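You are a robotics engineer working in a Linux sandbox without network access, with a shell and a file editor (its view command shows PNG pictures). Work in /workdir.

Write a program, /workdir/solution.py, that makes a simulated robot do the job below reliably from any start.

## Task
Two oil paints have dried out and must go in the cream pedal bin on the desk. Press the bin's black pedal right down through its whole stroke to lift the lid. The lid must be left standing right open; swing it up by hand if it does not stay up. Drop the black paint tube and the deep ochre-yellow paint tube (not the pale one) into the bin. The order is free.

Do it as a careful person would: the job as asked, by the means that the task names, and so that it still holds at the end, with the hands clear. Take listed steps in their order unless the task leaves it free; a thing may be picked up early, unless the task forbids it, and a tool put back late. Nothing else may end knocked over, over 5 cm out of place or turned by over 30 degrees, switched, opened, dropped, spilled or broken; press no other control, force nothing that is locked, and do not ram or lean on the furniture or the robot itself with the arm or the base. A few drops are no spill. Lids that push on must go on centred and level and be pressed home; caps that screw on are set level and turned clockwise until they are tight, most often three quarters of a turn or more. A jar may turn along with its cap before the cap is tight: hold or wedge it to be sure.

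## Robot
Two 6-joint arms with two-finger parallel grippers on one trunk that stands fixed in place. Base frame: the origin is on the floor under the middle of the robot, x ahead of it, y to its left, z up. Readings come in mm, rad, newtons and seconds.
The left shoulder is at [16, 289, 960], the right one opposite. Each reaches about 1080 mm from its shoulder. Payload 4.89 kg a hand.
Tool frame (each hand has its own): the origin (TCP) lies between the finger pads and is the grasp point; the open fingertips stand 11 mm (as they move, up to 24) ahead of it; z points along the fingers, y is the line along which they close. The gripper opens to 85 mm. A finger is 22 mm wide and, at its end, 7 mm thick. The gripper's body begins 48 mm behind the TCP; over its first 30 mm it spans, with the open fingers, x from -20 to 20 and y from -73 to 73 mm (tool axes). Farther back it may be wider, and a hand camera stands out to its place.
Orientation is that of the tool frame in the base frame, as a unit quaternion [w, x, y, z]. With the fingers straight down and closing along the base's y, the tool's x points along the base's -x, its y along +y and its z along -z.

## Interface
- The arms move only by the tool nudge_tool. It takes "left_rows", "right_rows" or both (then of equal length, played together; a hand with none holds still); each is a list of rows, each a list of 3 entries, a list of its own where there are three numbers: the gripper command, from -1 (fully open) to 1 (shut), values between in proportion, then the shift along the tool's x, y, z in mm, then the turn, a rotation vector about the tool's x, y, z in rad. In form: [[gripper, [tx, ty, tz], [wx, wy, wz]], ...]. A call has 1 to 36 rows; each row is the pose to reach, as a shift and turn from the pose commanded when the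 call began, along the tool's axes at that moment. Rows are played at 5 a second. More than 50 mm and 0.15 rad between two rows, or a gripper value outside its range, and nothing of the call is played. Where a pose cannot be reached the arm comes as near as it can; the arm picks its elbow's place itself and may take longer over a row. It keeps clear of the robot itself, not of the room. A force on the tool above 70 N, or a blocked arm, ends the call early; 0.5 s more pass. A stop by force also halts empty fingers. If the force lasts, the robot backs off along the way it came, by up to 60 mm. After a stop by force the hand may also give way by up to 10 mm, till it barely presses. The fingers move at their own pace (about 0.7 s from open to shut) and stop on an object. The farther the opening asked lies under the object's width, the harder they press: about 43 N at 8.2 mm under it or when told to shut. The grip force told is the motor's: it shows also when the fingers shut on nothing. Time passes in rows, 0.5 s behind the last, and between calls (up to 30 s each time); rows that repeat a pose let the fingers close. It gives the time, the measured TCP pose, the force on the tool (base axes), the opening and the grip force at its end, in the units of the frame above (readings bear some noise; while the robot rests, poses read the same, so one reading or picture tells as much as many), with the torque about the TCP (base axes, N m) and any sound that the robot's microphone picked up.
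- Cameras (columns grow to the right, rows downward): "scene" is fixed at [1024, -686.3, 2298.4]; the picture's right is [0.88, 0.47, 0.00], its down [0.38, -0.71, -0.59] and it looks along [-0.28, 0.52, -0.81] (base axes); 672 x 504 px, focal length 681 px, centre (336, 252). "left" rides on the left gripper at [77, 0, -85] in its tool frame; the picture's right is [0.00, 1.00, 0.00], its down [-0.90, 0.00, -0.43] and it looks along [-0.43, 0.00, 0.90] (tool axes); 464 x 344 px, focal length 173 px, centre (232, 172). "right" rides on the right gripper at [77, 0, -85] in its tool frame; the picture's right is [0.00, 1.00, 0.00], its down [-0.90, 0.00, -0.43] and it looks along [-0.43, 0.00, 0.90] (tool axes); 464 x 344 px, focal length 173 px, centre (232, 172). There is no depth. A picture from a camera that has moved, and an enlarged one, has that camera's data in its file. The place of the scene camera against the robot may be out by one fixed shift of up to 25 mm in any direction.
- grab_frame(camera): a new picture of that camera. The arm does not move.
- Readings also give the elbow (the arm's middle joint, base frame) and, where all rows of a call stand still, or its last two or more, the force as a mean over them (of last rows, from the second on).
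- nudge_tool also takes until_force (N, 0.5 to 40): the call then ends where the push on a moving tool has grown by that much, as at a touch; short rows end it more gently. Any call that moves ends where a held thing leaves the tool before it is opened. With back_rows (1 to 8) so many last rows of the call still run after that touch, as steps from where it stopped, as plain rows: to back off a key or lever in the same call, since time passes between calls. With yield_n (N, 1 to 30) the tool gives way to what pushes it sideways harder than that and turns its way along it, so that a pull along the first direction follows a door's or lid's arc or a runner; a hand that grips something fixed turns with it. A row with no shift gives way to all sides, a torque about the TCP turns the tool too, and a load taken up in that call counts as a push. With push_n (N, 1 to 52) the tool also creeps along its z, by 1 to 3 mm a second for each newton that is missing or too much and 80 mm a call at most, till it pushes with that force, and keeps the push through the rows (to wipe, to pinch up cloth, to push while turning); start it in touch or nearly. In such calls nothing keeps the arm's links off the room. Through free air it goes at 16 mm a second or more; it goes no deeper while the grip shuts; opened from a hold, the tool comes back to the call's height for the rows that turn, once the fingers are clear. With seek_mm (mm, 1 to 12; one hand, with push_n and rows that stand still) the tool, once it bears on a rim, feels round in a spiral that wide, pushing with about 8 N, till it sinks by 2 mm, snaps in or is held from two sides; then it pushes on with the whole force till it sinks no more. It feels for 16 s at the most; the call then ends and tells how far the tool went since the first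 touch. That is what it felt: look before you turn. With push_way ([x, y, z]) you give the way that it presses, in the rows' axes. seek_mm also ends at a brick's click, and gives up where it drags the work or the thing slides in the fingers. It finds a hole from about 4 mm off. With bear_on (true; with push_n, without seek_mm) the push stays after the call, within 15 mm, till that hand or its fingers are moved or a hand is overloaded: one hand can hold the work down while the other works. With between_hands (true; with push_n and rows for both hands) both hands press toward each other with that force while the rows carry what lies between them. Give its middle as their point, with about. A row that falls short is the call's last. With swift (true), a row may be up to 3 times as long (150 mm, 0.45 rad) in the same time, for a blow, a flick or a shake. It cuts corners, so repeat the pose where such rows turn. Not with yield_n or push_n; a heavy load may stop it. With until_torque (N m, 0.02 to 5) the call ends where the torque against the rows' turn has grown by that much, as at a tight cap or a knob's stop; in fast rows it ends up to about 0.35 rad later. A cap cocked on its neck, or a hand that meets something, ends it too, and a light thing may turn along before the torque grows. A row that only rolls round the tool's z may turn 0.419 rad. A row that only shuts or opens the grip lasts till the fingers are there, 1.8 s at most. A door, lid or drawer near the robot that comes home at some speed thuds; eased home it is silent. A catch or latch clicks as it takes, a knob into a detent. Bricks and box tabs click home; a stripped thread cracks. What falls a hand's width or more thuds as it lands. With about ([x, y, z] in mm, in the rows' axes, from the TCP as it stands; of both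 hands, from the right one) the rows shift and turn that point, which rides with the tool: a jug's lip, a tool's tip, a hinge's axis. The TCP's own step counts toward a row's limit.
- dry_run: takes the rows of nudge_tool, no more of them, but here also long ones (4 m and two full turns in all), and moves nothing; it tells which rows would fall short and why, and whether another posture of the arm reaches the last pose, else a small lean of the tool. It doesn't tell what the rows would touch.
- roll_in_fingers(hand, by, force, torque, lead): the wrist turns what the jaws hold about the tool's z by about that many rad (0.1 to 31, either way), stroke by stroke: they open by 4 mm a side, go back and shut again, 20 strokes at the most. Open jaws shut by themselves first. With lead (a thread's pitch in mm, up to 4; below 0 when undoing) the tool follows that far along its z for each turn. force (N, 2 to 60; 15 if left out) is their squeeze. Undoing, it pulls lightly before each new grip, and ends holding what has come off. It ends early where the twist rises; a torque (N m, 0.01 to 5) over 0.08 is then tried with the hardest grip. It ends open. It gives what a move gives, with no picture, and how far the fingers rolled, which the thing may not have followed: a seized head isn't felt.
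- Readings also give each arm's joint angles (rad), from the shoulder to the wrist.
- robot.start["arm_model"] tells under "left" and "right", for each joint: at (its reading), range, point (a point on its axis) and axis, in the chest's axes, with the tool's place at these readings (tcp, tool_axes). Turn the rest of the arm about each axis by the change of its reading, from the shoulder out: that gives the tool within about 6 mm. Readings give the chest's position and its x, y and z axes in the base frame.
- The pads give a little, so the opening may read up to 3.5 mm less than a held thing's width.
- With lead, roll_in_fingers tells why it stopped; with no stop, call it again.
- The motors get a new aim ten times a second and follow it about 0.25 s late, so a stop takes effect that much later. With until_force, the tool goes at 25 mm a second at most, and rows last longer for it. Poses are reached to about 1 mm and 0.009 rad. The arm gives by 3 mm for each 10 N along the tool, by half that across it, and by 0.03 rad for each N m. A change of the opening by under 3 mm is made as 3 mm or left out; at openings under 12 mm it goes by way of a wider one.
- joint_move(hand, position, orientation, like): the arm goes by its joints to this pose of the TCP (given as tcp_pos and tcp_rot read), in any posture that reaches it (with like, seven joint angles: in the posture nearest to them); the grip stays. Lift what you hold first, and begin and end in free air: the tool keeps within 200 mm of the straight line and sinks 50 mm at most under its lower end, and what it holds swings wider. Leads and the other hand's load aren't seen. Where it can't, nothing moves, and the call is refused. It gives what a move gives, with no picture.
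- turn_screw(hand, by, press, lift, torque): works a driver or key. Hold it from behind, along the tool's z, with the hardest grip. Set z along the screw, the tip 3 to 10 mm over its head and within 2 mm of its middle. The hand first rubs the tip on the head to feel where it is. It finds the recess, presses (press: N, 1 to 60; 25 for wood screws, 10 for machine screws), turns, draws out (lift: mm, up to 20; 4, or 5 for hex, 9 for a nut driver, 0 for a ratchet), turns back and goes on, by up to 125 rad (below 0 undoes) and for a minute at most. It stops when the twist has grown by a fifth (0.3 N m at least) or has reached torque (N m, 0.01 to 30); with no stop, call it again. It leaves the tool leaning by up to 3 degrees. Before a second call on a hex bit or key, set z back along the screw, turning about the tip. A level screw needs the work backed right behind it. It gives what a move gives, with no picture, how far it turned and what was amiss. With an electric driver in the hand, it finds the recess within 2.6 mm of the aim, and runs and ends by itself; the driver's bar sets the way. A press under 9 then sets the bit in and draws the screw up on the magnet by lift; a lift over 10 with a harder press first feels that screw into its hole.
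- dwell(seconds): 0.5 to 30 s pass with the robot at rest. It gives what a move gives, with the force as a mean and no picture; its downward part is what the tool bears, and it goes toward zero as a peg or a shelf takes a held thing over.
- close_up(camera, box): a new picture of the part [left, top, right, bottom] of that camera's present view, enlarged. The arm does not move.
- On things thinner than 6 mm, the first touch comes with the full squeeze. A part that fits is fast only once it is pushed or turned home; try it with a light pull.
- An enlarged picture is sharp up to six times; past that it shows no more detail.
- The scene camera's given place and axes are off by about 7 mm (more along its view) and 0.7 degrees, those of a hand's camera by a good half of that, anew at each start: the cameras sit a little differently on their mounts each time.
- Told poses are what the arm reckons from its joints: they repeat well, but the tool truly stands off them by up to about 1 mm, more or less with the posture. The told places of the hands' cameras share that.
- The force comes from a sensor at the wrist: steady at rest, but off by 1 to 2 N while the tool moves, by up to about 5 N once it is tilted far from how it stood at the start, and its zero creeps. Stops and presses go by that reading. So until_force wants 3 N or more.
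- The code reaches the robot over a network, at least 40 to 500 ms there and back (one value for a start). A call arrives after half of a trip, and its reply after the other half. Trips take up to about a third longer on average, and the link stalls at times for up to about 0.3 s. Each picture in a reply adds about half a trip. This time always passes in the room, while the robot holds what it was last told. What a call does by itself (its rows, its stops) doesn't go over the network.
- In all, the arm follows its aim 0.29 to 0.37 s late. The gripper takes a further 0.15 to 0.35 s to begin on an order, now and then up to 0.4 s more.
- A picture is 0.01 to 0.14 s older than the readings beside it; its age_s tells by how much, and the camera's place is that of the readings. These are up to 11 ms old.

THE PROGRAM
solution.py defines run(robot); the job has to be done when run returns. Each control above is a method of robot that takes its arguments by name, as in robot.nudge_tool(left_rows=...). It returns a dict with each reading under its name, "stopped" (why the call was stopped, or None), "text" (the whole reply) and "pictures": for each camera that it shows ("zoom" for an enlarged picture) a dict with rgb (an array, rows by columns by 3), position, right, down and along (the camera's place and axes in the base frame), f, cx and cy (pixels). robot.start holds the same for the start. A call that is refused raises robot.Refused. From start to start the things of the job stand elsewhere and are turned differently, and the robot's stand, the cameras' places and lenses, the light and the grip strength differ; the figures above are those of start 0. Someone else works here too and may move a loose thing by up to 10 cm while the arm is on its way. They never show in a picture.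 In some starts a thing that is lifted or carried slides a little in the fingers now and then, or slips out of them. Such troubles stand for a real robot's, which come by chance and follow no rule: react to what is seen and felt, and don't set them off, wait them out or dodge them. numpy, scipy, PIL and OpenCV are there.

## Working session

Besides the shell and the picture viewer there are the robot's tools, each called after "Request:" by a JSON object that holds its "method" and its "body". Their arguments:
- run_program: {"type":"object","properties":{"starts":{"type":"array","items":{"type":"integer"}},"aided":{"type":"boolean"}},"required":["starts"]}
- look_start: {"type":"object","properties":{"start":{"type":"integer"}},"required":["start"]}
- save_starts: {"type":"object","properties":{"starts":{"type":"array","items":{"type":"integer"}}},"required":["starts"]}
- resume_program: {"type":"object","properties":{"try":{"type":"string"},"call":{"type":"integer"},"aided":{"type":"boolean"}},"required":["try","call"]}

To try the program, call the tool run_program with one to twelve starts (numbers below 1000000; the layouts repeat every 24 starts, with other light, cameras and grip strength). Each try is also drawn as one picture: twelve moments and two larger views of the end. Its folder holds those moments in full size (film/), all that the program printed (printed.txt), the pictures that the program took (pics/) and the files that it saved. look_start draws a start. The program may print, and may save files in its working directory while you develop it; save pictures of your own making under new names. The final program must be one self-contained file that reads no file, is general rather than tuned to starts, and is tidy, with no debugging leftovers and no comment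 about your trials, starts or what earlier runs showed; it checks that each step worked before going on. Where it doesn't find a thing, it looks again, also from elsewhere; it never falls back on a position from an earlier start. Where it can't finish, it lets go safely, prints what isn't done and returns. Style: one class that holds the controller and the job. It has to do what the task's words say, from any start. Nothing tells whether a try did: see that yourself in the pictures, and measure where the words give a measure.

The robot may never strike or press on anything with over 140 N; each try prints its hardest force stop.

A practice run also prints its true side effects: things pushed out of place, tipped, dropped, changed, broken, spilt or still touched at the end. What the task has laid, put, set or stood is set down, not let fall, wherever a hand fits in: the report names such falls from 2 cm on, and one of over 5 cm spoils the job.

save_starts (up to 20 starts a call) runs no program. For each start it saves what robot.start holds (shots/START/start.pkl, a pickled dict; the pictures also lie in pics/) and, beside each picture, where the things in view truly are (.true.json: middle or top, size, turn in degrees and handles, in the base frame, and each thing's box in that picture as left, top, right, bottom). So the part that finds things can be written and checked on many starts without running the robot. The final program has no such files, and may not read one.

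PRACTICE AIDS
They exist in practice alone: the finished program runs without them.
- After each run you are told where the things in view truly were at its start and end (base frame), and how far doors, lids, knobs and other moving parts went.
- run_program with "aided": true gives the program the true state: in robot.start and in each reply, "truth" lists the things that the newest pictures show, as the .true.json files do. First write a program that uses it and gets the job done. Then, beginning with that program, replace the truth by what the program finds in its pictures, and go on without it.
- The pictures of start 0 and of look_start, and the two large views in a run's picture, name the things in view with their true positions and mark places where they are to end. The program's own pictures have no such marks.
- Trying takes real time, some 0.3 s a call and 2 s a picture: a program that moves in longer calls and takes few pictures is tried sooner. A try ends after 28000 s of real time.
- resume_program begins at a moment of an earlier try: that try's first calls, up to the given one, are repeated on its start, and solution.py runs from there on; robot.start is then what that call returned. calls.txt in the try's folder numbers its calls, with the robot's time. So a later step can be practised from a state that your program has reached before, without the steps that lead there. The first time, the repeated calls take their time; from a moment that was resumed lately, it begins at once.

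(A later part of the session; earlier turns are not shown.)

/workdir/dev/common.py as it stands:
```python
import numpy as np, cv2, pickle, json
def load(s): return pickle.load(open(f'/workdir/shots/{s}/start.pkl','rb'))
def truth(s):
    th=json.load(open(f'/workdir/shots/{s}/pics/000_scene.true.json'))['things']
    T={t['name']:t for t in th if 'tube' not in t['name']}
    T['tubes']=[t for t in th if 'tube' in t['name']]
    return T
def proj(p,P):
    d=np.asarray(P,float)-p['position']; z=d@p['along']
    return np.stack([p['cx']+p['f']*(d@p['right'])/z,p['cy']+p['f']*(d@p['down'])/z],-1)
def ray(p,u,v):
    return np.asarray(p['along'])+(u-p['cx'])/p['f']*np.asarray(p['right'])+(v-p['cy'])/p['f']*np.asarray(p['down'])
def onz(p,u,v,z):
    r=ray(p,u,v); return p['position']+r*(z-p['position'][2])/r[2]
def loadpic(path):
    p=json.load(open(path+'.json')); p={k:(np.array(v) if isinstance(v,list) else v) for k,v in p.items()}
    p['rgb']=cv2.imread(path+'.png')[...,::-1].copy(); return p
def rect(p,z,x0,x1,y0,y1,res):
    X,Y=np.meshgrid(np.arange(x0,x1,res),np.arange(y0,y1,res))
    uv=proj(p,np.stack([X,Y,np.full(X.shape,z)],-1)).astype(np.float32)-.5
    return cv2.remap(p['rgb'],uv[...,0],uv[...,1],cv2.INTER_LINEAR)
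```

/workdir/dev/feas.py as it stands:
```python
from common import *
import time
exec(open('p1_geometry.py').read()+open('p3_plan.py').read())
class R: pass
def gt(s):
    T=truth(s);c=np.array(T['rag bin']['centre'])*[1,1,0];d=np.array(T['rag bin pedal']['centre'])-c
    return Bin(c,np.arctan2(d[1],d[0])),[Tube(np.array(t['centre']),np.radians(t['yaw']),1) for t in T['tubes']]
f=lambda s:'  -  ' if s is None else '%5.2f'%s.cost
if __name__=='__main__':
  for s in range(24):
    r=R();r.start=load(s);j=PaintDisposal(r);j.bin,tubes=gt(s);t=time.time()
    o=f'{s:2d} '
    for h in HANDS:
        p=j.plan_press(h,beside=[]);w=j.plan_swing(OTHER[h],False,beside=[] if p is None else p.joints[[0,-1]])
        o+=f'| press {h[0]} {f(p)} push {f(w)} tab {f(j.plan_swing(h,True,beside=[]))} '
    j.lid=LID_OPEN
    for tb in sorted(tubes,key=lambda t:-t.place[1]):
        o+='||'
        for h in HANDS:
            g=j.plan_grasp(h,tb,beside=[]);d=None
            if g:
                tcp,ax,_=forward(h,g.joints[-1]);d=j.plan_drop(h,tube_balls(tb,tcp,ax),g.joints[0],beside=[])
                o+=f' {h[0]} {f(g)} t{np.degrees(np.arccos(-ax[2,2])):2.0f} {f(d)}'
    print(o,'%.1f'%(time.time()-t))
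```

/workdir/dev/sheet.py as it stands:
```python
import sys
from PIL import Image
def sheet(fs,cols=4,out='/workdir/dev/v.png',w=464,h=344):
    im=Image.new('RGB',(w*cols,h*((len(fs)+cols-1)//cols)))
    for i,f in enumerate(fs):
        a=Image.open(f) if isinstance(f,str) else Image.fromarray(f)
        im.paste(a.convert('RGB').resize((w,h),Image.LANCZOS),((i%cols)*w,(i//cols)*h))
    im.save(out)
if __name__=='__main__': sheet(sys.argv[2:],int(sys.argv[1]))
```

View /workdir/start0/pics/000_scene.png

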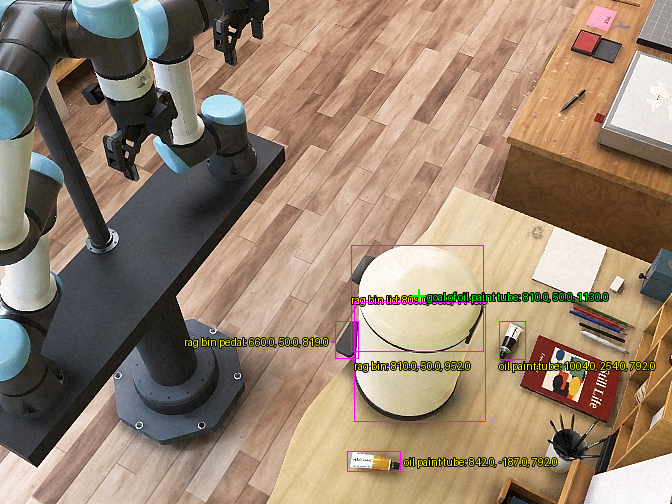

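```bash
cd /workdir/dev; python3 -c "
from common import *
from sheet import sheet
sheet([load(s)['pictures']['scene']['rgb'] for s in range(12)],3,w=600,h=450)
sheet([load(s)['pictures']['scene']['rgb'] for s in range(12,24)],3,out='v2.png',w=600,h=450)
from feas import *
for s in range(24):
    B,T=gt(s);d=load(s)
    print(s,np.round(B.place[:2]),round(np.degrees(B.turn)),[(np.round(t.place[:2]).tolist(),round(np.degrees(t.turn))) for t in T],np.round(d['pictures']['scene']['position']),np.round(d['left_tcp_pos']),np.round(d['right_tcp_pos']))
"
```

```text
0 [810.  50.] 180 [([1004.0, 254.0], 88), ([842.0, -187.0], -162)] [1024. -686. 2298.] [ 342.  183. 1480.] [ 363. -136. 1479.]
1 [782. 114.] -143 [([906.0, 434.0], -176), ([897.0, -190.0], 83)] [1108. -338. 2045.] [ 334.  197. 1480.] [ 512. -282. 1229.]
2 [781. 116.] 178 [([718.0, 392.0], -55), ([994.0, -197.0], -131)] [ 893.  838. 2302.] [ 349.  170. 1480.] [ 513. -282. 1229.]
3 [809.   4.] 170 [([746.0, 213.0], 161), ([981.0, -235.0], 171)] [1174.  594. 2295.] [ 357.  152. 1479.] [ 354. -160. 1479.]
4 [825. 116.] -119 [([928.0, 357.0], 176), ([819.0, -127.0], 70)] [1248. -742. 2172.] [ 336.  194. 1479.] [ 512. -282. 1229.]
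5 [799.  -5.] -163 [([857.0, 255.0], -17), ([990.0, -194.0], 87)] [ 899.  746. 1825.] [ 353.  162. 1480.] [ 361. -144. 1479.]
6 [ 828. -127.] 109 [([667.0, 169.0], 21), ([953.0, -437.0], -2)] [1256.  375. 1927.] [ 512.  282. 1230.] [ 356. -154. 1479.]
7 [835.  78.] 152 [([1036.0, 368.0], 27), ([925.0, -239.0], 120)] [ 976.  736. 1992.] [ 354.  159. 1479.] [ 513. -282. 1229.]
8 [742. 193.] -173 [([730.0, 542.0], 128), ([978.0, 138.0], 53)] [ 798.  915. 1883.] [ 318.  222. 1480.] [ 512. -282. 1230.]
9 [605. 634.] 169 [([394.0, 751.0], -147), ([986.0, 325.0], 128)] [ 520.  954. 2058.] [ 267.  281. 1479.] [ 513. -282. 1230.]
10 [809. 104.] -119 [([828.0, 501.0], 166), ([779.0, -337.0], -123)] [1167. -459. 1990.] [ 357.  150. 1480.] [ 513. -282. 1230.]
11 [907.  32.] 172 [([762.0, 311.0], -84), ([998.0, -275.0], 137)] [ 568. -974. 2161.] [ 359.  147. 1479.] [ 513. -282. 1229.]
12 [809. 249.] -165 [([839.0, 525.0], 100), ([908.0, -199.0], -134)] [ 723.  851. 1987.] [ 304.  242. 1480.] [ 513. -282. 1230.]
13 [825. -18.] -133 [([829.0, 354.0], 167), ([760.0, -297.0], 157)] [1148. -586. 1837.] [ 363.  137. 1480.] [ 348. -170. 1479.]
14 [ 800. -169.] 102 [([781.0, 225.0], -137), ([804.0, -513.0], -100)] [1091. -814. 1851.] [ 513.  282. 1229.] [ 327. -210. 1480.]
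15 [809.   8.] -138 [([838.0, 397.0], -33), ([782.0, -214.0], 14)] [ 559. -578. 1925.] [ 513.  282. 1230.] [ 348. -172. 1480.]
16 [743.  70.] 154 [([886.0, 462.0], 77), ([823.0, -166.0], 159)] [1180.  616. 1956.] [ 346.  176. 1479.] [ 513. -282. 1230.]
17 [819. 163.] 128 [([796.0, 431.0], -85), ([815.0, -206.0], 107)] [1177.  720. 1793.] [ 324.  214. 1479.] [ 513. -282. 1229.]
18 [878. 174.] -100 [([757.0, 457.0], 65), ([1038.0, -197.0], -121)] [ 535. -639. 1884.] [ 347.  173. 1479.] [ 513. -282. 1230.]
19 [800.  35.] 134 [([905.0, 406.0], -147), ([826.0, -414.0], 171)] [ 294.  718. 1954.] [ 328.  206. 1480.] [ 513. -282. 1229.]
20 [803. -78.] 154 [([783.0, 247.0], 91), ([911.0, -313.0], -10)] [1135.  440. 1944.] [ 353.  160. 1479.] [ 356. -154. 1480.]
21 [934.  87.] 158 [([767.0, 333.0], 12), ([892.0, -218.0], 160)] [ 966. -821. 2138.] [ 348.  172. 1480.] [ 513. -282. 1230.]
22 [877. -11.] 123 [([771.0, 321.0], -134), ([929.0, -346.0], -115)] [1292.  235. 1985.] [ 365.  135. 1479.] [ 364. -134. 1479.]
23 [ 939. -113.] -141 [([837.0, 271.0], -152), ([991.0, -360.0], -176)] [1196. -473. 1992.] [ 513.  282. 1229.] [ 334. -197. 1480.]
```

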